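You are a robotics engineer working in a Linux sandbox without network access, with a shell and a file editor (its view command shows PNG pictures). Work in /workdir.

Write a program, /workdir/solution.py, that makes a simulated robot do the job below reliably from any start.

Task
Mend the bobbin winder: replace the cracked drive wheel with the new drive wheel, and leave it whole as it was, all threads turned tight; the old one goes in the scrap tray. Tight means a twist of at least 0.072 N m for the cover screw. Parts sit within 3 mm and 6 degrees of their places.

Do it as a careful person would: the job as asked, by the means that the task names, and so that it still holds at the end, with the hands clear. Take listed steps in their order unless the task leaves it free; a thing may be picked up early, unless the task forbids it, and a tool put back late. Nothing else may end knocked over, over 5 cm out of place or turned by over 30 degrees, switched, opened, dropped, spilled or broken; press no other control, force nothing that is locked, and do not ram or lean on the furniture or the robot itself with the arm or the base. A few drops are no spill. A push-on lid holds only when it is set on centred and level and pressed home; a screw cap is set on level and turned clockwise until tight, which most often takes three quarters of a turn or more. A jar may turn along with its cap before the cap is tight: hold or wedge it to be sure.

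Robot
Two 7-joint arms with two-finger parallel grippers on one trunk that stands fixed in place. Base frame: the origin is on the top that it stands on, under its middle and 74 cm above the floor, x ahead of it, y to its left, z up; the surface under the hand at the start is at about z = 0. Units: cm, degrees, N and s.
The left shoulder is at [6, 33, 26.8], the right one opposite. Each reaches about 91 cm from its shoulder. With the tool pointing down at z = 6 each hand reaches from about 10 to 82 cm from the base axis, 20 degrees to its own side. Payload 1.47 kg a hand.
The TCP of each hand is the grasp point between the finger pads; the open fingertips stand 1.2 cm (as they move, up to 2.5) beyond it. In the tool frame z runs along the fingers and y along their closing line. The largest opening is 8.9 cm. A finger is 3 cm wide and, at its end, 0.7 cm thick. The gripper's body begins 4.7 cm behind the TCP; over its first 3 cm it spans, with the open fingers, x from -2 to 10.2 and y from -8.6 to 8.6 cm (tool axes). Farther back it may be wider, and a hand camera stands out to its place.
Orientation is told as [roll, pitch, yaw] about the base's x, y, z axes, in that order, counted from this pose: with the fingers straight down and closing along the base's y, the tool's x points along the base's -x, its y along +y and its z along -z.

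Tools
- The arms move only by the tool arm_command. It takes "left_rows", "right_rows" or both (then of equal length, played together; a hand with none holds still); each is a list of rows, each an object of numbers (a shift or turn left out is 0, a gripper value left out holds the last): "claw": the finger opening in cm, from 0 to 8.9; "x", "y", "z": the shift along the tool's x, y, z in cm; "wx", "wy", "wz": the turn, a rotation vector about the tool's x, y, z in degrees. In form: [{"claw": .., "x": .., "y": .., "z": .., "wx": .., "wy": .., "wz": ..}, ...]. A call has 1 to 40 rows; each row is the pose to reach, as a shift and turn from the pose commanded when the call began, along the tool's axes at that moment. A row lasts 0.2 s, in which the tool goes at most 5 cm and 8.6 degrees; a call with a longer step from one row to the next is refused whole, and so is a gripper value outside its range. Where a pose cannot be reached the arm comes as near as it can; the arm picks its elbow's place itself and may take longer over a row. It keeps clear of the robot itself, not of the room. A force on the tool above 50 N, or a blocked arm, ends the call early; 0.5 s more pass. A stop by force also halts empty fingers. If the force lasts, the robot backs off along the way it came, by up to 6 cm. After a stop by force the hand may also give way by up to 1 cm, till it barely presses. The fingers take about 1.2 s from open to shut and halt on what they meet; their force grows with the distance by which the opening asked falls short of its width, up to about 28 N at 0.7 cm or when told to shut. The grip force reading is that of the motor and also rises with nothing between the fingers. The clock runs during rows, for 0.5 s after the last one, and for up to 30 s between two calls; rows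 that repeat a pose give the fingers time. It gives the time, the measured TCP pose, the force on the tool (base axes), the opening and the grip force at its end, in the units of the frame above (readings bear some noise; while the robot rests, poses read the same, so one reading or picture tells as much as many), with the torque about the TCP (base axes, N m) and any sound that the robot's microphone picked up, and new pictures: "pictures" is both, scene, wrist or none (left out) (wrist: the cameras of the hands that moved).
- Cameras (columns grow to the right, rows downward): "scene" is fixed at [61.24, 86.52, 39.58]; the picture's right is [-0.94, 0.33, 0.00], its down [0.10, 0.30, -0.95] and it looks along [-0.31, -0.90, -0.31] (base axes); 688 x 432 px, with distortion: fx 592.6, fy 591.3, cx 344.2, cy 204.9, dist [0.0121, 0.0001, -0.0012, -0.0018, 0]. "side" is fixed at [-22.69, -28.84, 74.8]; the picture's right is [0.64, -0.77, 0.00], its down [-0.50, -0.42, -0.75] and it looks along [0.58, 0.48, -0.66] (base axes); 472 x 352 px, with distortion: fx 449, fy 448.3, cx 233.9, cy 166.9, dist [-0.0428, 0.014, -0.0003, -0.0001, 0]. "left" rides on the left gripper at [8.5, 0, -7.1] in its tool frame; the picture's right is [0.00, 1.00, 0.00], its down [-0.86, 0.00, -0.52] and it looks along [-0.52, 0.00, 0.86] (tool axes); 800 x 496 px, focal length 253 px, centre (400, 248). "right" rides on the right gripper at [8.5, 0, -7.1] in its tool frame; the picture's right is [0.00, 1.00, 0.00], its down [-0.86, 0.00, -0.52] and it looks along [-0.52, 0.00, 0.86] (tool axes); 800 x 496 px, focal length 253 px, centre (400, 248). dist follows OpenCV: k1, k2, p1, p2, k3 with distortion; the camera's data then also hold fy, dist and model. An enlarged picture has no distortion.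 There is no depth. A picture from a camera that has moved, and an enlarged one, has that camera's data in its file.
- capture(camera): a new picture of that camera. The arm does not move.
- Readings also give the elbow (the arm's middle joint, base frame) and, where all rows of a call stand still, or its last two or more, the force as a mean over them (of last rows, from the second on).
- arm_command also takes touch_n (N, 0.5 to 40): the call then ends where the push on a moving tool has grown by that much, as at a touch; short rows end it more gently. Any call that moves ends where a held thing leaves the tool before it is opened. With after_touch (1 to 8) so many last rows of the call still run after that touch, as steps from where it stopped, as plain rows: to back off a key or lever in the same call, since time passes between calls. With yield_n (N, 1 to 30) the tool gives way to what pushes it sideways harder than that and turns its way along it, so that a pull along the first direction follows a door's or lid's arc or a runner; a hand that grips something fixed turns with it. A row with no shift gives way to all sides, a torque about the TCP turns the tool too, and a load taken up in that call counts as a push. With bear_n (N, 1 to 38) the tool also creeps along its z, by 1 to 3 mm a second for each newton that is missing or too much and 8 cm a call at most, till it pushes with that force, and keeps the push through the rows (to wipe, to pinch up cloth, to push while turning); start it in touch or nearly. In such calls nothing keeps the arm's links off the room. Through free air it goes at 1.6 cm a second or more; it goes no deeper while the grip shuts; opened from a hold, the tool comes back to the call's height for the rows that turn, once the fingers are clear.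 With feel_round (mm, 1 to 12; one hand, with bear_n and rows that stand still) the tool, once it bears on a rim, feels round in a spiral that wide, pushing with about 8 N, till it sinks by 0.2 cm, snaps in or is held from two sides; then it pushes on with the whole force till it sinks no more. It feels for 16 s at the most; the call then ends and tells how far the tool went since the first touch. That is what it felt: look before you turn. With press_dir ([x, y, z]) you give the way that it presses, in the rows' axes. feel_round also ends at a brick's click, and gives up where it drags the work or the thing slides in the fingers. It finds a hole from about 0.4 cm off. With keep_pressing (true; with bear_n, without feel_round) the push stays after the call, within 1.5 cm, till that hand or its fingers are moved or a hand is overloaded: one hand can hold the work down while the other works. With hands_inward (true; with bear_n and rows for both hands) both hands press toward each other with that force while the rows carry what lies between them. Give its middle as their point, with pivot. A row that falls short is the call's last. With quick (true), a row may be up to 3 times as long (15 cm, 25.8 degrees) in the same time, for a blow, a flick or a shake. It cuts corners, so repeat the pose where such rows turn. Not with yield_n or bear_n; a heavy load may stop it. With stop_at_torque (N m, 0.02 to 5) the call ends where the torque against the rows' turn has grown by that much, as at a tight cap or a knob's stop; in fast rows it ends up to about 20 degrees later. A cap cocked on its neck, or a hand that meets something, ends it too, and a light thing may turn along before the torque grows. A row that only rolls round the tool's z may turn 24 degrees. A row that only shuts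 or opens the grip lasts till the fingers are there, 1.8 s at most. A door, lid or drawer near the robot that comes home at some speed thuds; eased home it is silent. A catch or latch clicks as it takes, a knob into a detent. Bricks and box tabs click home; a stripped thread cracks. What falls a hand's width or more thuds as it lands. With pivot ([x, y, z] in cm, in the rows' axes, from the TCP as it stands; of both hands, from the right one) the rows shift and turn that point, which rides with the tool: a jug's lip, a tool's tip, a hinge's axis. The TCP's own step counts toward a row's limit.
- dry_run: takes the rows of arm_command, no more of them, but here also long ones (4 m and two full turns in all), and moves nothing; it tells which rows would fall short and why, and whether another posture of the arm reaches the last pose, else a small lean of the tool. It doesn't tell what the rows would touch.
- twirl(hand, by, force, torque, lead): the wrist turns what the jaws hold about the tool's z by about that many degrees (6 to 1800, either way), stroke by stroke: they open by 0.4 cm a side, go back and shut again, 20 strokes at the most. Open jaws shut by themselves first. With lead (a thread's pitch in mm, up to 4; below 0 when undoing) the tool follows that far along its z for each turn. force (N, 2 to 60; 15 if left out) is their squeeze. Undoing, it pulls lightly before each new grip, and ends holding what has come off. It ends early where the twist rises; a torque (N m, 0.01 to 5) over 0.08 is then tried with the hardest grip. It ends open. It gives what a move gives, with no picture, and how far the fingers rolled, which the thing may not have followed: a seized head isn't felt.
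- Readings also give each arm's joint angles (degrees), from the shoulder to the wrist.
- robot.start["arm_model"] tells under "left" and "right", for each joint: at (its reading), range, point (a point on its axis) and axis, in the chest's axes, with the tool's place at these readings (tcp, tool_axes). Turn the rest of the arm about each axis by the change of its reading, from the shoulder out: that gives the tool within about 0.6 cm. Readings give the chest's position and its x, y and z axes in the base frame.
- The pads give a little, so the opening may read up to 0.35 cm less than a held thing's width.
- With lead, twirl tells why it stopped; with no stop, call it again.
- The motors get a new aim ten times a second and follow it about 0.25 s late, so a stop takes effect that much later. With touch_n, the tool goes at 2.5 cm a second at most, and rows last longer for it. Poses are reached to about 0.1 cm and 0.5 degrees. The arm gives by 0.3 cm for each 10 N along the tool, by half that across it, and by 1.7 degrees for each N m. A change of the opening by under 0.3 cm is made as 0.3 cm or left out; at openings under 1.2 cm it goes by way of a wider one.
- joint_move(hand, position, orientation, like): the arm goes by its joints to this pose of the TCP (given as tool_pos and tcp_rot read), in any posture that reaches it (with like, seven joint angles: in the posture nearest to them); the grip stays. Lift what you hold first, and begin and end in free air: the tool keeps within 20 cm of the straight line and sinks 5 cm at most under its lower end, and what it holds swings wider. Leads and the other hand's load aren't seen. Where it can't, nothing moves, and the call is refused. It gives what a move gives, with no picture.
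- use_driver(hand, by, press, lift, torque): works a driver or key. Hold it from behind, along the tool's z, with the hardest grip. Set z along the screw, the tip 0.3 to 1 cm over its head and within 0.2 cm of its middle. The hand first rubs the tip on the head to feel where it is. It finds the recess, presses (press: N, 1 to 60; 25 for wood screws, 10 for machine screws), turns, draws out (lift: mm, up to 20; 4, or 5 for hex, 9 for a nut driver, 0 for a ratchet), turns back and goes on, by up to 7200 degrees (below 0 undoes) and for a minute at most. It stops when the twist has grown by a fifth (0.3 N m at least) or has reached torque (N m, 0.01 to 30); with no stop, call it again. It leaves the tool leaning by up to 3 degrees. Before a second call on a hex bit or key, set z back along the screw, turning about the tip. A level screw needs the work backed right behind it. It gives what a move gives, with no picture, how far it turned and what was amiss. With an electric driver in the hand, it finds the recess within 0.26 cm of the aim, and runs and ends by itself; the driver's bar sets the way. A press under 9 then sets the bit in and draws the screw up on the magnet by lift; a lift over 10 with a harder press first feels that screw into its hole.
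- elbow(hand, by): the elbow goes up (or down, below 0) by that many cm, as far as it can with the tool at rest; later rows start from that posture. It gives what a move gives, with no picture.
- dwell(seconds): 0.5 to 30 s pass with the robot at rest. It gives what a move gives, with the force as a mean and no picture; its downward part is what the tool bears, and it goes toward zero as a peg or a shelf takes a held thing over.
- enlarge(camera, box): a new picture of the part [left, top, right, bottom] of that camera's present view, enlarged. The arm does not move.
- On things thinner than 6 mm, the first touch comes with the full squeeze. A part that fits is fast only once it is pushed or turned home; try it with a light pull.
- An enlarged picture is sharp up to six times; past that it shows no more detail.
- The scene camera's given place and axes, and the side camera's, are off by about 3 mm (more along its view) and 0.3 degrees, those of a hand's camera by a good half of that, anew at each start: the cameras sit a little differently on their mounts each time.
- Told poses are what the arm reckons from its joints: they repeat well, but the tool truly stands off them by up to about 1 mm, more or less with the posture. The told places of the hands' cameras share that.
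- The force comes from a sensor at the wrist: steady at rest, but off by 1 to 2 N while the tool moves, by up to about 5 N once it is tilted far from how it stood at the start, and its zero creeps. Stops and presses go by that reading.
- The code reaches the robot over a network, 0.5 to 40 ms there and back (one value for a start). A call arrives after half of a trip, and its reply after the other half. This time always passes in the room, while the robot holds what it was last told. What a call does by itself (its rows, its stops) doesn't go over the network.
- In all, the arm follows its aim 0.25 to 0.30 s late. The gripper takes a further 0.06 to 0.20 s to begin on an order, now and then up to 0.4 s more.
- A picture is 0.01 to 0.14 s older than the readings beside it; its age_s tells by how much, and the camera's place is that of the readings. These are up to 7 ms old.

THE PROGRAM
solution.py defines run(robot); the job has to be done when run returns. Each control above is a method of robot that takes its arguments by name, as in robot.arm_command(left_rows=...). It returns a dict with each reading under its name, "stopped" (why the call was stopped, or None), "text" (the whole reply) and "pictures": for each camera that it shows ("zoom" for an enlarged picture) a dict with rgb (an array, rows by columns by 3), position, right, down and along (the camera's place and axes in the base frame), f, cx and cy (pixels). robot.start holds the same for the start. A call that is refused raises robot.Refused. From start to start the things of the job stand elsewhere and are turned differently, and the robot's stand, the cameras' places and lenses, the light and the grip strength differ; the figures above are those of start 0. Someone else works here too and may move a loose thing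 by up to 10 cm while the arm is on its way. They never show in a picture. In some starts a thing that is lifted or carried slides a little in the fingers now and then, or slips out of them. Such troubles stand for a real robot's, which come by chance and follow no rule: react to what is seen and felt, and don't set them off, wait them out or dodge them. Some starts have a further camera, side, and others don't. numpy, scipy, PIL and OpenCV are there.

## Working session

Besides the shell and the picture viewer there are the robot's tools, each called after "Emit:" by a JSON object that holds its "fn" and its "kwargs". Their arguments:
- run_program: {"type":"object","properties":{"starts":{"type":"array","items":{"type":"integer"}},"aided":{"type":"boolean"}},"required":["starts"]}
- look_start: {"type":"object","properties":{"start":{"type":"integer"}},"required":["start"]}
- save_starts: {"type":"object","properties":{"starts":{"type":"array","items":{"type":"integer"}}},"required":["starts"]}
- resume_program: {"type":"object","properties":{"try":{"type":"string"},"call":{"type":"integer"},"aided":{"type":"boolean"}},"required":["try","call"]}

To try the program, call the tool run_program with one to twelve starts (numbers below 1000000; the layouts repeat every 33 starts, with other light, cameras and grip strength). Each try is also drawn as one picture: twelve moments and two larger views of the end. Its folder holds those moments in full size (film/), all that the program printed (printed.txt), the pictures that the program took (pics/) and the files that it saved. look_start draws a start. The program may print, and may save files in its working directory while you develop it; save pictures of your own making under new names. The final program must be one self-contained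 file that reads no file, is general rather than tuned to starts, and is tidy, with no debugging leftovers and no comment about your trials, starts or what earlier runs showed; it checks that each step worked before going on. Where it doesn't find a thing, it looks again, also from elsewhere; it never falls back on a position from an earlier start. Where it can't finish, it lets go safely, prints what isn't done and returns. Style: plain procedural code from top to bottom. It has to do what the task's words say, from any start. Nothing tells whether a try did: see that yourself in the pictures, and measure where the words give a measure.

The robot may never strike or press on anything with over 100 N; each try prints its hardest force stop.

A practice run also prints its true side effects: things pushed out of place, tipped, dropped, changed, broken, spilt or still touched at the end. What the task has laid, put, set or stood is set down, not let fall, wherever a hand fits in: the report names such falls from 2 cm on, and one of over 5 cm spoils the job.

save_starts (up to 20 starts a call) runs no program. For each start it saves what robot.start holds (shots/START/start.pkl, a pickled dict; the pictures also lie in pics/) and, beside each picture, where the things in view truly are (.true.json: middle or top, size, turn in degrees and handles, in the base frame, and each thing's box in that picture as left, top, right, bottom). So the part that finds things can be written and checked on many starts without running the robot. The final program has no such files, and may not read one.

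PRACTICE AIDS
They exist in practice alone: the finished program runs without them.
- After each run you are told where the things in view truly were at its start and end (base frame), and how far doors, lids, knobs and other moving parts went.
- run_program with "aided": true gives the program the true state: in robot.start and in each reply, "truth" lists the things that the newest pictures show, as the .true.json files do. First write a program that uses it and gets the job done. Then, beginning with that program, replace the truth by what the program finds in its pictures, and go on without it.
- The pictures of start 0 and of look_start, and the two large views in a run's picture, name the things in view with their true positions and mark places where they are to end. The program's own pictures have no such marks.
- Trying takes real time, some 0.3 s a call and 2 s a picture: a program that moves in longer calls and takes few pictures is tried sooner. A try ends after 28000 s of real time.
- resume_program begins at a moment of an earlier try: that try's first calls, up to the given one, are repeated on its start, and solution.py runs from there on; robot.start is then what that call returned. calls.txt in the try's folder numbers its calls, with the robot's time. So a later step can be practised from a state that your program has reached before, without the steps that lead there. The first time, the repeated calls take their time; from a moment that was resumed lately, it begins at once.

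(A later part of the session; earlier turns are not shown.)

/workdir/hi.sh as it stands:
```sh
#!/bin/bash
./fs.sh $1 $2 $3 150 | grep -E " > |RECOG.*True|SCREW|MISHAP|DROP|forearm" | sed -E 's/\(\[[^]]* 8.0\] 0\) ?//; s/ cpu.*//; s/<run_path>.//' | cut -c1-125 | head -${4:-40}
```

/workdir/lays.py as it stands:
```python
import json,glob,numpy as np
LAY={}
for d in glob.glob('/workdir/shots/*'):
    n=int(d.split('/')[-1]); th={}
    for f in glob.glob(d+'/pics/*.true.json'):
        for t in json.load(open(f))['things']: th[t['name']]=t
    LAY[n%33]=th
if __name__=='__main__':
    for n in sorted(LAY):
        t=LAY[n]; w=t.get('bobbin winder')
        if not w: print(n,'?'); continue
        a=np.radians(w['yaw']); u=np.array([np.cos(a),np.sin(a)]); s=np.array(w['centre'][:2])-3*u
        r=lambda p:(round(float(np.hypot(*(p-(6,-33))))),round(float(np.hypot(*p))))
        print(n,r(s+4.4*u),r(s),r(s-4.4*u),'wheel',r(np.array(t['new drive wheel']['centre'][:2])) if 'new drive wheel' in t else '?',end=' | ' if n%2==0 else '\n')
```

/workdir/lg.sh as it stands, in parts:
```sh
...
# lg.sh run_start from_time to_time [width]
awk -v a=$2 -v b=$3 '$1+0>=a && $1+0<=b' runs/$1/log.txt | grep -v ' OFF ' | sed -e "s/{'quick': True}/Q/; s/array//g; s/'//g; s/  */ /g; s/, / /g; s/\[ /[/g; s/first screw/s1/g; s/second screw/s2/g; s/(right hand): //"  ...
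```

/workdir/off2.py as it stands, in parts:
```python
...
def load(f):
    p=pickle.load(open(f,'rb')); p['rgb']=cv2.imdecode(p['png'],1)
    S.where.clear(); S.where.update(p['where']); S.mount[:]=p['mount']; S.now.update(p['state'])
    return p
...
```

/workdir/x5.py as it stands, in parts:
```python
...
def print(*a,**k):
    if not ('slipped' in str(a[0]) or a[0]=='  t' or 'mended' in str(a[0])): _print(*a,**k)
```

View /workdir/runs/088_start185/film.png

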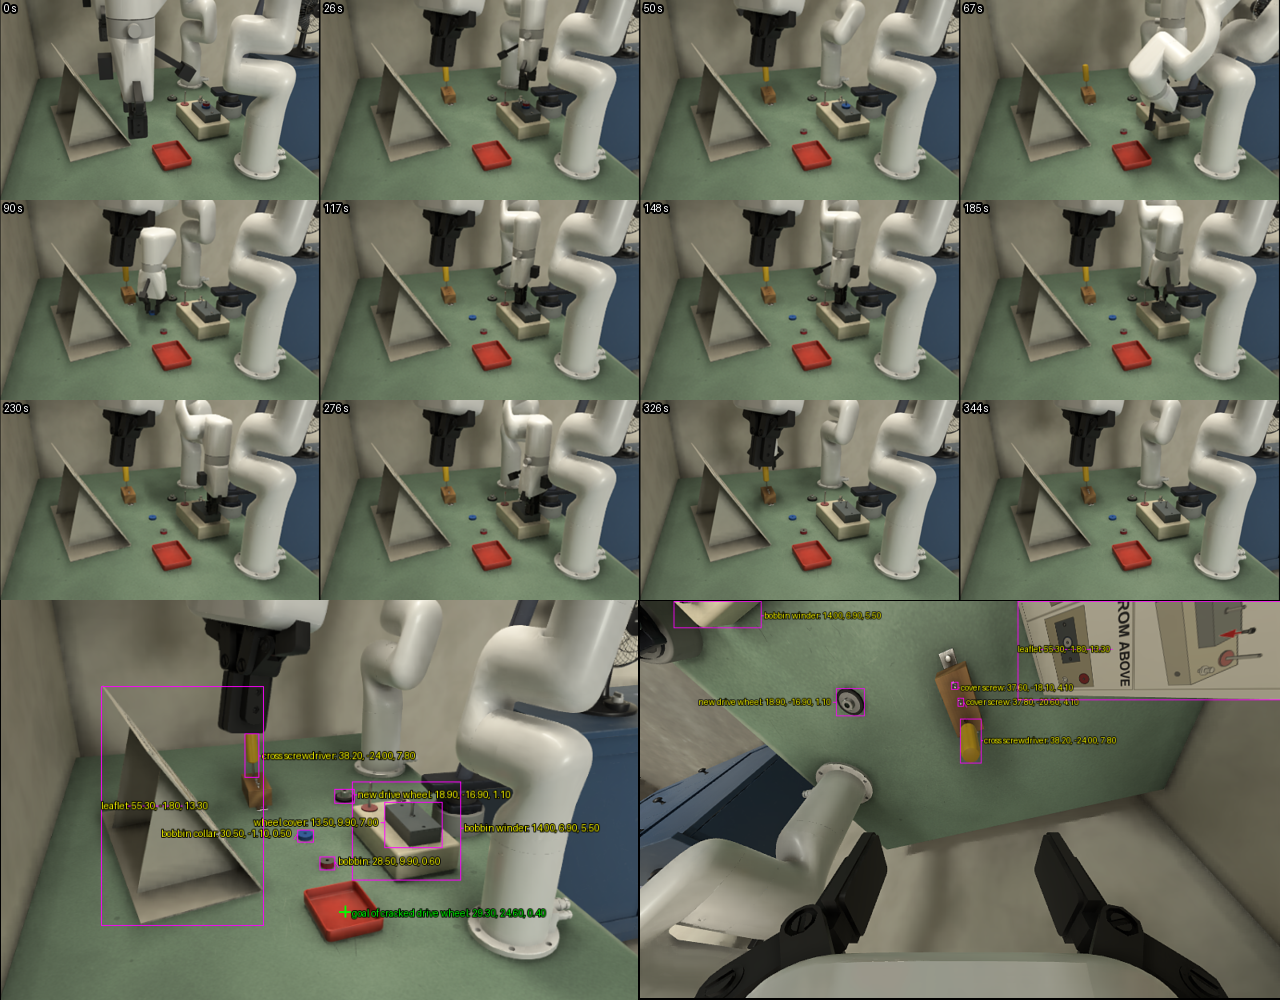

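```bash
cd /workdir; python3 - <<'EOF'
import pickle,glob
f=sorted(glob.glob('/workdir/shots/*/start.pkl'))[0]
s=pickle.load(open(f,'rb'))
for h in ('left','right'):
    m=s['arm_model'][h]
    js=m['joints'] if 'joints' in m else m
    for j in js: print(h,j)
EOF
python3 lays.py 2>/dev/null | cut -c1-150 | head -40
```

```text
left at
left range
left point
left axis
left slides
left tcp
left tool_axes
right at
right range
right point
right axis
right slides
right tcp
right tool_axes
0 (35, 19) (39, 19) (43, 20) wheel (55, 42) | 1 (28, 39) (28, 35) (28, 31) wheel (32, 55)
2 (17, 24) (19, 20) (21, 15) wheel (34, 25) | 3 (33, 34) (33, 31) (34, 27) wheel (22, 43)
4 (23, 37) (19, 35) (15, 32) wheel (39, 63) | 5 (31, 34) (29, 30) (27, 26) wheel (10, 43)
6 (29, 39) (26, 35) (22, 31) wheel (31, 54) | 7 (35, 39) (33, 34) (31, 30) wheel (21, 46)
8 (34, 40) (30, 36) (27, 32) wheel (35, 60) | 9 (18, 30) (20, 27) (23, 23) wheel (34, 35)
10 (17, 27) (18, 23) (20, 19) wheel (36, 57) | 11 (34, 43) (32, 39) (31, 35) wheel (41, 61)
12 (34, 37) (31, 33) (28, 29) wheel (35, 56) | 13 (23, 28) (26, 25) (29, 23) wheel (16, 18)
14 (31, 26) (28, 22) (27, 18) wheel (21, 39) | 15 (22, 34) (18, 32) (14, 30) wheel (26, 54)
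16 (19, 28) (22, 26) (26, 23) wheel (29, 48) | 17 (17, 26) (17, 22) (17, 18) wheel (35, 38)
18 (22, 37) (25, 35) (28, 34) wheel (17, 19) | 20 (39, 15) (44, 17) (48, 19) wheel (21, 25) | 21 (21, 34) (25, 34) (29, 34) wheel (10, 42)
22 (21, 28) (22, 24) (25, 20) wheel ? | 23 (30, 40) (27, 36) (24, 31) wheel (25, 50)
24 (27, 15) (31, 13) (35, 13) wheel (23, 50) | 25 (22, 36) (24, 33) (27, 30) wheel (36, 57)
26 (31, 36) (32, 32) (33, 29) wheel (22, 19) | 27 (39, 35) (39, 32) (40, 28) wheel (19, 21)
28 (24, 30) (25, 27) (27, 23) wheel (26, 47) | 29 (25, 29) (24, 24) (23, 20) wheel (11, 35)
30 (34, 20) (37, 17) (39, 15) wheel (19, 15) | 31 (21, 31) (24, 29) (28, 28) wheel (23, 48)
32 (21, 32) (24, 29) (27, 28) wheel (42, 48) | 
```

```bash
cd /workdir && python3 - <<'EOF'
import pickle,glob
import numpy as np
f=sorted(glob.glob('/workdir/shots/*/start.pkl'))[0]
s=pickle.load(open(f,'rb'))
for h in ('left','right'):
    m=s['arm_model'][h]
    print(h,m['at'],m['range']); print(np.round(m['point'],1).tolist()); print(np.round(m['axis'],2).tolist())
EOF
```

```text
left [-80.19, -19.55, 61.05, 113.38, 17.49, 76.98, 155.31] [[-175.0, 175.0], [-116.0, 118.0], [-175.0, 175.0], [-3.0, 181.0], [-175.0, 175.0], [-95.0, 178.0], [-175.0, 175.0]]
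[[6.0, 33.0, 0.0], [6.0, 33.0, 0.0], [4.3, 23.3, 27.6], [9.3, 24.9, 28.5], [42.1, 37.4, 28.0], [42.1, 37.4, 28.0], [49.0, 40.6, 18.2]]
[[0.0, 0.0, -1.0], [-0.99, 0.17, 0.0], [0.06, 0.33, -0.94], [-0.34, 0.9, 0.29], [-0.89, -0.41, 0.23], [-0.42, 0.91, 0.0], [0.0, 0.0, 1.0]]
right [27.64, 7.24, 11.71, 89.76, -1.52, 83.16, -140.51] [[-175.0, 175.0], [-116.0, 118.0], [-175.0, 175.0], [-3.0, 181.0], [-175.0, 175.0], [-95.0, 178.0], [-175.0, 175.0]]
[[6.0, -33.0, 0.0], [6.0, -33.0, 0.0], [9.3, -31.3, 29.1], [13.3, -28.0, 28.4], [40.4, -6.0, 32.0], [40.4, -6.0, 32.0], [46.3, -1.1, 22.3]]
[[0.0, 0.0, 1.0], [-0.46, 0.89, 0.0], [0.11, 0.06, 0.99], [-0.63, 0.77, 0.03], [0.77, 0.63, -0.12], [-0.64, 0.77, -0.0], [0.0, -0.0, -1.0]]
```

```bash
cd /workdir; awk '$1>=420 && $1<=600' runs/088_start143/log.txt | grep -v -E "  fit |truth|STRAYS|elbow|OFF|RECOG.*False|unreach" | sed -E 's/ cpu.*//; s/<run_path>.//; s/ T -?0.0[0-9]? / /; s/\(right hand\)//' | cut -c1-190 | head -90
```

```text
 420.1 #335     r 1  [31.29, -15.18, 12.44] [0.4, -13.5, -145.3] F [0.2, -0.7, 0.3] w 0.87 el 56 J7 -4 ('held', array([ 31.02, -15.33,  10.52]))  
 422.3 #336     r 9 {'touch_n': 4} [31.27, -15.19, 11.18] [0.3, -13.6, -145.3] F [-0.1, -0.4, 0.8] w 0.87 el 56 J7 -3 ('held', array([ 30.99, -15.34,   9.26])) stopped in row 9 : TOUCH 
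 422.3 #337   SCREW 44 0.91 0.91 14 [0.02 0.   0.  ] [ 31.01 -15.33   8.46] 
 423.6 #338     r 1  [31.29, -15.19, 11.21] [0.3, -13.6, -145.3] F [0.0, -0.7, 0.4] w 2.0 el 56 J7 -3   
 424.5 #339     r 2  [32.3, -14.55, 16.35] [0.3, -13.6, -145.3] F [0.1, -0.3, 0.3] w 2.0 el 56 J7 -4   
 424.5 #340 STEP first screw put_in ()
 424.5 #340  > take first screw 
 426.4 #343     r 6 {'quick': True} [48.72, -23.68, 13.23] [-0.1, -13.1, -69.6] F [0.7, -0.4, 0.4] w 2.0 el 56 J7 -80   
 426.4 #344   measured stand True [ 53.84 -29.08  -0.01] -39.8 [4.91, 9.24] []
 427.4 #346     r 1 {'quick': True} [48.87, -24.27, 10.35] [-0.1, -13.1, -69.6] F [0.7, -0.5, 0.3] w 2.0 el 56 J7 -78   
 428.1 #348     r 1  [49.1, -24.76, 7.97] [-0.1, -13.1, -69.6] F [0.5, -0.2, 0.2] w 2.0 el 55 J7 -76   
 429.3 #349     r 3 {'touch_n': 5} [49.24, -25.03, 6.82] [-0.1, -13.1, -69.6] F [0.6, -0.3, 0.0] w 2.0 el 55 J7 -76   
 430.4 #350     r 1  [49.25, -25.03, 6.83] [-0.1, -13.1, -70.1] F [0.6, -0.2, 0.3] w 0.92 el 55 J7 -75   
 432.0 #351     r 5 {'touch_n': 12} [49.2, -24.98, 8.74] [-0.1, -13.1, -70.1] F [0.7, -0.4, -0.1] w 0.92 el 55 J7 -77 ('held', array([ 49.21, -25.18,   6.81]))  
 433.7 #352     r 6  [48.56, -23.36, 16.59] [-0.1, -13.1, -70.1] F [0.7, -0.4, 0.1] w 0.92 el 56 J7 -82 ('held', array([ 48.57, -23.56,  14.66]))  
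 433.7 #352  > insert first screw cover (np.float64(4.4), 0, 3.75) 12
 435.5 #355     r 5 {'quick': True} [39.84, -19.95, 17.97] [-0.6, -11.9, -155.6] F [0.1, -0.6, 0.2] w 0.0 el 56 J7 -5 ('held', array([ 39.67, -19.94,  16.04])) stopped in row 5 : the held th
 435.5 #355 MISHAP Mishap: the first screw slipped out of the fingers
 436.9 #358     r 1  [39.83, -19.94, 17.96] [-0.6, -11.9, -155.6] F [0.2, -0.5, 0.3] w 2.99 el 56 J7 -5   
 439.4 #359     r 2 {'touch_n': 10} [39.81, -19.94, 23.01] [-0.6, -11.9, -155.6] F [-0.2, -0.5, 0.2] w 2.99 el 56 J7 -5   
 440.3 #360  > take first screw 
 440.3 #363   RECOG 49 first screw [ 48.22 -17.5    0.  ] True [ 48.36 -17.39   0.39] 78 []
 440.3 #363  > drag first screw 
 445.5 #366     r 9 {'quick': True} [49.27, -16.01, 9.22] [-14.9, -0.1, -30.1] F [0.1, -0.4, 0.5] w 0.0 el 53 J7 -115   
 445.5 #367   RECOG 50 first screw [ 48.3  -17.47  -0.  ] True [ 48.25 -17.38   0.39] 78 []
 447.4 #369     r 3 {'quick': True} [48.33, -17.31, 4.66] [-14.8, -0.1, -30.1] F [0.2, -0.5, 0.3] w 0.0 el 52 J7 -113   
 450.1 #370     r 10 {'touch_n': 4} [48.36, -17.3, 3.23] [-14.8, -0.1, -30.1] F [0.2, -0.3, 1.2] w 0.0 el 52 J7 -113  stopped in row 10 : TOUCH 
 451.0 #372     r 1  [48.29, -17.33, 3.24] [-14.8, -0.2, -30.1] F [0.2, -0.5, 3.1] w 0.0 el 52 J7 -112   
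 459.1 #373     r 38 {'touch_n': 15} [61.25, -24.87, 2.92] [-14.8, -0.1, -30.2] F [0.2, -0.6, 0.4] w 0.0 el 46 J7 -125   
 460.3 #374     r 2  [61.25, -24.82, 8.99] [-14.8, -0.2, -30.1] F [0.2, -0.6, 0.4] w 0.0 el 48 J7 -127   
 460.3 #374  > take first screw 
 460.3 #381  > hunt first screw 
 466.3 #384     r 7 {'quick': True} [47.57, -17.81, 28.05] [0.2, 12.2, -159.7] F [0.4, -0.7, -0.6] w 8.76 el 56 J7 -4   
 466.3 #386   RECOG 53 first screw [ 49.67 -18.74   0.  ] True [ 50.06 -18.31   0.39] 78 []
 466.3 #386  > drag first screw 
 471.0 #389     r 8 {'quick': True} [49.93, -16.32, 9.28] [0.1, 21.9, 90.0] F [0.3, -0.7, 0.4] w 0.0 el 52 J7 141   
 471.0 #390   RECOG 54 first screw [ 49.97 -18.35  -0.  ] True [ 49.92 -18.38   0.39] 78 []
 476.1 #393     r 17 {'quick': True} [50.64, -16.95, 9.19] [-15.1, 0.3, -30.0] F [0.0, -0.4, 0.4] w 0.0 el 50 J7 -103   
 476.1 #394   RECOG 55 first screw [ 49.83 -18.41  -0.  ] True [ 49.81 -18.27   0.39] 78 []
 477.6 #396     r 1 {'quick': True} [49.85, -18.08, 4.71] [-15.0, 0.2, -30.0] F [0.4, -0.4, 0.5] w 0.0 el 49 J7 -101   
 480.0 #397     r 10 {'touch_n': 4} [49.85, -18.22, 3.27] [-14.8, -0.1, -30.0] F [0.2, -0.4, 0.7] w 0.0 el 49 J7 -100  stopped in row 10 : TOUCH 
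 481.0 #399     r 1  [49.8, -18.21, 3.27] [-14.8, -0.1, -30.0] F [1.1, -0.2, 2.9] w 0.0 el 49 J7 -100   
 489.1 #400     r 38 {'touch_n': 15} [62.81, -25.68, 2.96] [-14.8, -0.1, -30.0] F [0.0, -0.4, 0.2] w 0.0 el 43 J7 -114   
 490.2 #401     r 2  [62.76, -25.71, 9.0] [-14.8, -0.1, -30.0] F [0.3, -0.5, 0.3] w 0.0 el 45 J7 -117   
 490.2 #401  > take first screw 
 490.2 #408  > hunt first screw 
 496.5 #411     r 7 {'quick': True} [49.57, -19.01, 27.93] [0.1, 12.0, -162.0] F [0.3, -0.4, -0.4] w 8.76 el 56 J7 -15   
 496.5 #413   RECOG 59 first screw [ 51.43 -19.52   0.  ] True [ 51.85 -19.36   0.39] 78 []
 500.5 #416     r 6 {'quick': True} [51.78, -19.38, 9.01] [0.1, -0.1, 166.4] F [0.3, -0.6, 0.3] w 2.6 el 53 J7 48   
 500.5 #417   RECOG 60 first screw [ 51.78 -19.43   0.  ] True [ 51.76 -19.31   0.39] 78 []
 502.9 #419     r 5 {'quick': True} [51.62, -19.32, 6.54] [0.1, -0.2, 158.1] F [0.0, -0.5, -0.1] w 2.6 el 52 J7 58   
 503.7 #421     r 1  [51.66, -19.3, 4.06] [0.1, -0.1, 158.2] F [0.1, -0.6, -0.2] w 2.6 el 51 J7 60   
 504.8 #422     r 3 {'touch_n': 5} [51.68, -19.37, 2.65] [0.0, -0.1, 158.1] F [0.2, -0.5, -0.1] w 2.6 el 51 J7 62   
 506.0 #423     r 1  [52.08, -19.48, 3.31] [0.0, 0.4, 157.9] F [0.7, -3.2, 12.1] w 0.0 el 51 J7 62   
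 506.0 #423 MISHAP Mishap: the fingers did not close on the first screw
 507.6 #426     r 1  [52.05, -19.52, 3.32] [0.0, 0.5, 157.9] F [0.3, -0.4, 0.0] w 2.99 el 51 J7 62   
 510.2 #427     r 2 {'touch_n': 10} [51.7, -19.39, 7.65] [0.2, 0.1, 158.4] F [0.4, -0.3, -0.1] w 2.99 el 53 J7 56   
 511.2 #428  > take first screw 
 511.2 #430   RECOG 62 first screw [ 52.03 -18.83   0.  ] True [ 52.07 -18.65   0.39] 78 []
 515.7 #433     r 10 {'quick': True} [52.17, -18.76, 9.07] [0.2, 0.0, 55.7] F [0.5, -0.5, -0.1] w 2.6 el 54 J7 149   
 515.7 #434   RECOG 63 first screw [ 52.03 -18.67   0.  ] True [ 51.99 -18.72   0.39] 78 []
 517.2 #436     r 1 {'quick': True} [52.04, -18.72, 6.52] [0.0, -0.1, 58.7] F [0.3, -0.5, 0.1] w 2.6 el 53 J7 148   
 518.0 #438     r 1  [52.06, -18.76, 4.12] [0.0, -0.2, 58.7] F [0.3, -0.5, 0.3] w 2.6 el 52 J7 150   
 519.2 #439     r 3 {'touch_n': 5} [52.03, -18.8, 2.52] [0.0, -0.1, 58.7] F [0.3, -0.5, 0.0] w 2.6 el 52 J7 152   
 520.5 #440     r 1  [52.03, -18.8, 2.52] [0.0, -0.1, 58.7] F [0.3, -0.5, -0.1] w 0.97 el 52 J7 152   
 522.3 #441     r 6 {'touch_n': 12} [52.05, -18.81, 4.8] [0.0, -0.1, 58.6] F [0.1, -0.5, 0.1] w 0.97 el 52 J7 150 ('held', array([ 52.  , -19.51,   2.84]))  
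 522.3 #441  > park first screw 78
 526.3 #444     r 13 {'quick': True} [57.66, -42.98, 4.7] [-0.1, -0.1, 79.9] F [0.1, -0.4, 0.2] w 0.92 el 51 J7 97 ('held', array([ 57.87, -43.65,   2.74]))  
 529.1 #446     r 11 {'touch_n': 3} [57.63, -42.85, 2.51] [0.0, -0.1, 79.9] F [0.3, -0.4, 0.3] w 0.92 el 50 J7 99 ('held', array([ 57.83, -43.52,   0.55])) stopped in row 11 : TOUCH 
 530.0 #447     r 1  [57.63, -42.85, 2.51] [0.0, -0.1, 79.9] F [0.2, -0.5, 0.2] w 2.07 el 50 J7 99   
 531.0 #448     r 2  [57.49, -42.85, 7.86] [0.0, -0.1, 79.9] F [0.2, -0.4, -0.1] w 2.07 el 52 J7 97   
 531.0 #448  > take first screw 
 531.0 #450   RECOG 65 first screw [ 57.7  -43.17   0.  ] True [ 57.53 -42.9    0.39] 78 []
 533.9 #453     r 1 {'quick': True} [57.47, -44.67, 9.05] [-0.1, 0.1, 88.2] F [0.5, -0.5, 0.2] w 2.55 el 52 J7 86   
 533.9 #454   RECOG 66 first screw [ 57.51 -42.92   0.  ] True [ 57.53 -42.89   0.39] 78 []
 535.4 #456     r 1 {'quick': True} [57.45, -44.69, 6.59] [-0.2, -0.2, 86.8] F [0.3, -1.0, 0.1] w 2.55 el 51 J7 88   
 536.1 #458     r 1  [57.43, -44.69, 4.04] [0.2, -0.1, 86.7] F [0.4, -0.7, 0.0] w 2.55 el 50 J7 89   
 537.3 #459     r 3 {'touch_n': 5} [57.38, -44.7, 2.55] [0.2, -0.1, 86.7] F [0.3, -0.5, 0.3] w 2.55 el 50 J7 90   
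 538.6 #460     r 1  [57.39, -44.7, 2.56] [0.2, -0.1, 86.7] F [0.4, -0.6, 0.4] w 0.87 el 50 J7 90   
 540.4 #461     r 6 {'touch_n': 12} [57.38, -44.69, 4.73] [0.2, -0.1, 86.6] F [0.3, -0.6, -0.2] w 0.87 el 51 J7 89 ('held', array([ 57.48, -43.66,   2.73]))  
 542.1 #462     r 6  [57.39, -44.6, 12.82] [0.2, -0.1, 86.7] F [0.3, -0.5, 0.0] w 0.87 el 53 J7 86 ('held', array([ 57.49, -43.57,  10.82]))  
 542.1 #462  > insert first screw cover (np.float64(4.4), 0, 3.75) -78
 546.1 #467     r 14 {'quick': True} [34.6, -17.92, 20.85] [0.2, -0.1, -59.6] F [0.2, -0.4, -0.1] w 0.87 el 54 J7 -104 ('held', array([ 35.09, -18.83,  18.85]))  
 546.1 #468   measured winder True [ 34.56 -17.86  -0.02] -35.8 [2.0, 9.24] []
 546.1 #468  > insert first screw stand (-6, 0, 4.9) -78
 548.3 #473     r 5 {'quick': True} [53.8, -29.1, 20.95] [-0.1, -0.3, -60.3] F [0.2, -0.7, -0.1] w 0.87 el 56 J7 -114 ('held', array([ 54.27, -30.02,  18.95]))  
 548.3 #474   measured stand True [ 53.86 -29.09  -0.01] -39.9 [2.0, 9.24] []
 548.3 #474  > insert first screw stand (-3.5, 0, 4.9) -78
 549.5 #479     r 2 {'quick': True} [53.81, -29.03, 20.95] [0.2, -0.2, -99.7] F [-0.1, -0.4, -0.2] w 0.87 el 56 J7 -75 ('held', array([ 53.6 , -30.04,  18.95]))  
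 549.5 #480   measured stand True [ 53.91 -29.13  -0.  ] -40.0 [2.0, 9.24] []
```

```bash
cd /workdir && awk '$1>=546 && $1<=730' runs/088_start143/log.txt | grep -v -E "  fit |truth|STRAYS|elbow|OFF|RECOG.*False" | sed -E 's/ cpu.*//; s/<run_path>.//; s/ T -?0.0[0-9]? / /; s/\(right hand\)//' | cut -c1-200 | grep -v " w 8.7" | head -50; awk '$1>=440 && $1<=730' runs/088_start143/log.txt | grep -E " r [0-9]" | awk -F'F \\[' '{split($2,a,/[],]/); f=sqrt(a[1]^2+a[2]^2+a[3]^2); if (f>1.5) print substr($0,1,130)}'; ls runs/088_start143/film
```

```text
 546.1 #467     r 14 {'quick': True} [34.6, -17.92, 20.85] [0.2, -0.1, -59.6] F [0.2, -0.4, -0.1] w 0.87 el 54 J7 -104 ('held', array([ 35.09, -18.83,  18.85]))  
 546.1 #468   measured winder True [ 34.56 -17.86  -0.02] -35.8 [2.0, 9.24] []
 546.1 #468  > insert first screw stand (-6, 0, 4.9) -78
 548.3 #473     r 5 {'quick': True} [53.8, -29.1, 20.95] [-0.1, -0.3, -60.3] F [0.2, -0.7, -0.1] w 0.87 el 56 J7 -114 ('held', array([ 54.27, -30.02,  18.95]))  
 548.3 #474   measured stand True [ 53.86 -29.09  -0.01] -39.9 [2.0, 9.24] []
 548.3 #474  > insert first screw stand (-3.5, 0, 4.9) -78
 549.5 #479     r 2 {'quick': True} [53.81, -29.03, 20.95] [0.2, -0.2, -99.7] F [-0.1, -0.4, -0.2] w 0.87 el 56 J7 -75 ('held', array([ 53.6 , -30.04,  18.95]))  
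 549.5 #480   measured stand True [ 53.91 -29.13  -0.  ] -40.0 [2.0, 9.24] []
 553.8 #485     r 17 {'quick': False} [50.79, -28.26, 13.51] [0.5, 71.2, -109.6] F [-1.6, -1.5, -0.7] T -0.12 w 0.87 el 54 J7 -150 ('held', array([ 51.29, -26.77,  11.89]))  
 556.6 #487     r 11 {'quick': False} [50.8, -28.28, 9.73] [0.5, 71.2, -109.7] F [-1.2, -1.5, -0.8] w 0.87 el 52 J7 -154 ('held', array([ 51.3 , -26.8 ,   8.11]))  
 556.6 #488   SCREW 70 0.94 0.94 -78 [-0.01  0.06  0.  ] [ 51.34 -26.91   7.31] 
 557.4 #489     r 1  [50.83, -28.25, 7.75] [-3.7, 71.2, -110.0] F [-1.5, -1.5, -0.7] T -0.13 w 0.87 el 50 J7 -154 ('held', array([ 51.25, -26.74,   6.13]))  
 559.7 #490     r 8 {'touch_n': 4} [50.78, -28.27, 6.55] [-3.6, 71.2, -109.9] F [-1.5, -1.9, -0.1] T -0.11 w 0.87 el 50 J7 -156 ('held', array([ 51.21, -26.76,   4.93])) stopped in row 8 : TOUCH 
 559.7 #491   SCREW 71 0.88 0.88 -79 [ 0.05 -0.01  0.  ] [ 51.16 -26.84   4.18] 
 560.9 #492     r 1  [50.88, -28.23, 6.54] [-3.5, 71.2, -109.9] F [-1.4, -1.4, -0.6] T -0.11 w 2.0 el 50 J7 -156   
 561.9 #493     r 2  [50.8, -28.18, 11.84] [-3.6, 71.0, -110.1] F [-1.7, -1.6, -0.8] T -0.15 w 2.0 el 52 J7 -149   
 566.5 #496     r 20 {'quick': False} [50.82, -28.22, 19.96] [-0.1, 0.2, -106.7] F [0.3, -0.7, 0.1] w 2.0 el 56 J7 -68   
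 566.5 #496  > take first screw 
 569.3 #499     r 10 {'quick': True} [49.57, -26.57, 13.19] [0.2, -12.9, -10.0] F [0.7, -0.6, -0.1] w 2.0 el 56 J7 -155   
 569.3 #500   measured stand True [ 53.84 -29.17   0.  ] -39.9 [4.91, 9.24] []
 571.0 #502     r 5 {'quick': True} [50.23, -26.76, 10.43] [0.2, -12.8, -10.1] F [0.2, -0.8, 0.0] w 2.0 el 56 J7 -153   
 571.8 #504     r 1  [50.74, -26.85, 7.92] [-0.2, -13.1, -9.9] F [0.8, -0.5, 0.1] w 2.0 el 56 J7 -148   
 572.9 #505     r 3 {'touch_n': 5} [51.0, -26.9, 6.88] [-0.2, -13.1, -9.9] F [0.6, -0.7, -0.1] w 2.0 el 55 J7 -147   
 574.3 #506     r 1  [51.0, -26.9, 6.88] [-0.2, -13.1, -9.9] F [0.7, -0.6, -0.1] w 0.92 el 55 J7 -147   
 575.8 #507     r 5 {'touch_n': 12} [50.98, -26.91, 8.77] [-0.2, -13.1, -9.9] F [0.5, -0.5, -0.1] w 0.92 el 56 J7 -150 ('held', array([ 51.16, -26.93,   6.8 ]))  
 577.6 #508     r 6  [49.17, -26.62, 16.59] [-0.2, -13.1, -9.9] F [0.7, -0.6, -0.1] w 0.92 el 57 J7 -157 ('held', array([ 49.35, -26.64,  14.62]))  
 577.6 #508  > insert first screw cover (np.float64(4.4), 0, 3.75) 11
 580.1 #513     r 11 {'quick': True} [39.2, -19.37, 18.58] [-0.4, -10.9, -135.7] F [0.4, -0.9, 0.4] w 0.0 el 56 J7 -25 ('held', array([ 39.13, -19.44,  16.6 ])) stopped in row 11 : the held thing left
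 580.1 #513 MISHAP Mishap: the first screw slipped out of the fingers
 581.5 #516     r 1  [39.2, -19.37, 18.58] [-0.4, -10.9, -135.7] F [0.3, -0.9, 0.4] w 2.99 el 56 J7 -25   
 584.0 #517     r 2 {'touch_n': 10} [39.16, -19.36, 23.64] [-0.4, -10.8, -135.7] F [0.2, -0.4, 0.4] w 2.99 el 56 J7 -26   
 584.9 #518  > take first screw 
 584.9 #526  > hunt first screw 
 592.1 #529     r 2 {'quick': True} [39.04, -19.46, 28.0] [-0.1, 12.0, -157.8] F [0.6, -0.6, -0.1] w 8.81 el 53 J7 -18   
 598.9 #540     r 4 {'quick': True} [39.12, -19.44, 27.96] [-0.4, 12.0, 121.9] F [0.6, -0.5, 0.0] w 8.81 el 50 J7 58   
 605.9 #551     r 9 {'quick': True} [39.09, -19.49, 27.99] [0.3, 12.2, -77.5] F [-0.2, -0.9, 0.0] w 8.81 el 56 J7 -95   
 612.8 #562     r 6 {'quick': True} [37.94, -33.03, 40.02] [0.2, 12.1, 180.0] F [0.2, -0.6, 0.0] w 8.81 el 52 J7 -13   
 621.4 #573     r 4 {'quick': True} [32.25, -51.3, 40.05] [0.2, 12.0, 144.9] F [0.7, -0.4, 0.2] w 8.81 el 53 J7 -3   
 630.6 #584     r 10 {'quick': True} [49.45, -12.81, 40.02] [0.1, 11.9, -155.0] F [0.5, -1.0, -0.1] w 8.81 el 56 J7 -6   
 638.5 #595     r 5 {'quick': True} [29.72, -28.85, 40.06] [-0.3, 12.2, -169.9] F [0.5, -0.6, 0.1] w 8.81 el 47 J7 -17   
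 638.5 #603 MISHAP Mishap: the first screw is nowhere to be seen
 644.5 #606     r 1  [29.72, -28.85, 40.06] [-0.3, 12.2, -169.9] F [0.5, -0.6, -0.1] w 8.81 el 47 J7 -17   
 646.1 #607     r 1 {'touch_n': 10} [29.61, -28.86, 40.05] [-0.3, 12.2, -169.9] F [0.6, -0.7, 0.1] w 8.81 el 47 J7 -17   
 647.1 #608  > take first screw 
 647.1 #616  > hunt first screw 
 654.1 #619     r 5 {'quick': True} [39.08, -19.43, 27.88] [-0.1, 11.8, -157.8] F [0.7, -1.0, -0.2] w 8.81 el 54 J7 -11   
 661.0 #630     r 4 {'quick': True} [39.09, -19.49, 27.97] [0.1, 12.0, 122.0] F [1.1, -0.6, 0.0] w 8.81 el 53 J7 67   
 668.6 #641     r 9 {'quick': True} [39.1, -19.4, 28.02] [0.2, 11.8, -77.6] F [0.1, -0.7, 0.0] w 8.81 el 56 J7 -90   
 675.7 #652     r 6 {'quick': True} [38.0, -32.97, 40.02] [-0.1, 12.1, 179.9] F [0.4, 0.0, 0.2] w 8.81 el 53 J7 -6   
 683.0 #663     r 4 {'quick': True} [32.19, -51.34, 40.05] [0.2, 11.8, 145.2] F [0.9, -0.4, -0.1] w 8.81 el 53 J7 3   
 451.0 #372     r 1  [48.29, -17.33, 3.24] [-14.8, -0.2, -30.1] F [0.2, -0.5, 3.1] T 0.01 w 0.0 el 52 J7 -112   
 481.0 #399     r 1  [49.8, -18.21, 3.27] [-14.8, -0.1, -30.0] F [1.1, -0.2, 2.9] T 0.01 w 0.0 el 49 J7 -100   
 506.0 #423     r 1  [52.08, -19.48, 3.31] [0.0, 0.4, 157.9] F [0.7, -3.2, 12.1] T 0.03 w 0.0 el 51 J7 62   
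 553.8 #485     r 17 {'quick': False} [50.79, -28.26, 13.51] [0.5, 71.2, -109.6] F [-1.6, -1.5, -0.7] T -0.12 w 0.87 el 54 J7 -150
 556.6 #487     r 11 {'quick': False} [50.8, -28.28, 9.73] [0.5, 71.2, -109.7] F [-1.2, -1.5, -0.8] T -0.07 w 0.87 el 52 J7 -154 (
 557.4 #489     r 1  [50.83, -28.25, 7.75] [-3.7, 71.2, -110.0] F [-1.5, -1.5, -0.7] T -0.13 w 0.87 el 50 J7 -154 ('held', array([
 559.7 #490     r 8 {'touch_n': 4} [50.78, -28.27, 6.55] [-3.6, 71.2, -109.9] F [-1.5, -1.9, -0.1] T -0.11 w 0.87 el 50 J7 -156 ('
 560.9 #492     r 1  [50.88, -28.23, 6.54] [-3.5, 71.2, -109.9] F [-1.4, -1.4, -0.6] T -0.11 w 2.0 el 50 J7 -156   
 561.9 #493     r 2  [50.8, -28.18, 11.84] [-3.6, 71.0, -110.1] F [-1.7, -1.6, -0.8] T -0.15 w 2.0 el 52 J7 -149   
00_0s.png
01_34s.png
02_73s.png
03_106s.png
04_153s.png
05_214s.png
06_267s.png
07_370s.png
08_489s.png
09_580s.png
10_644s.png
11_730s.png
```

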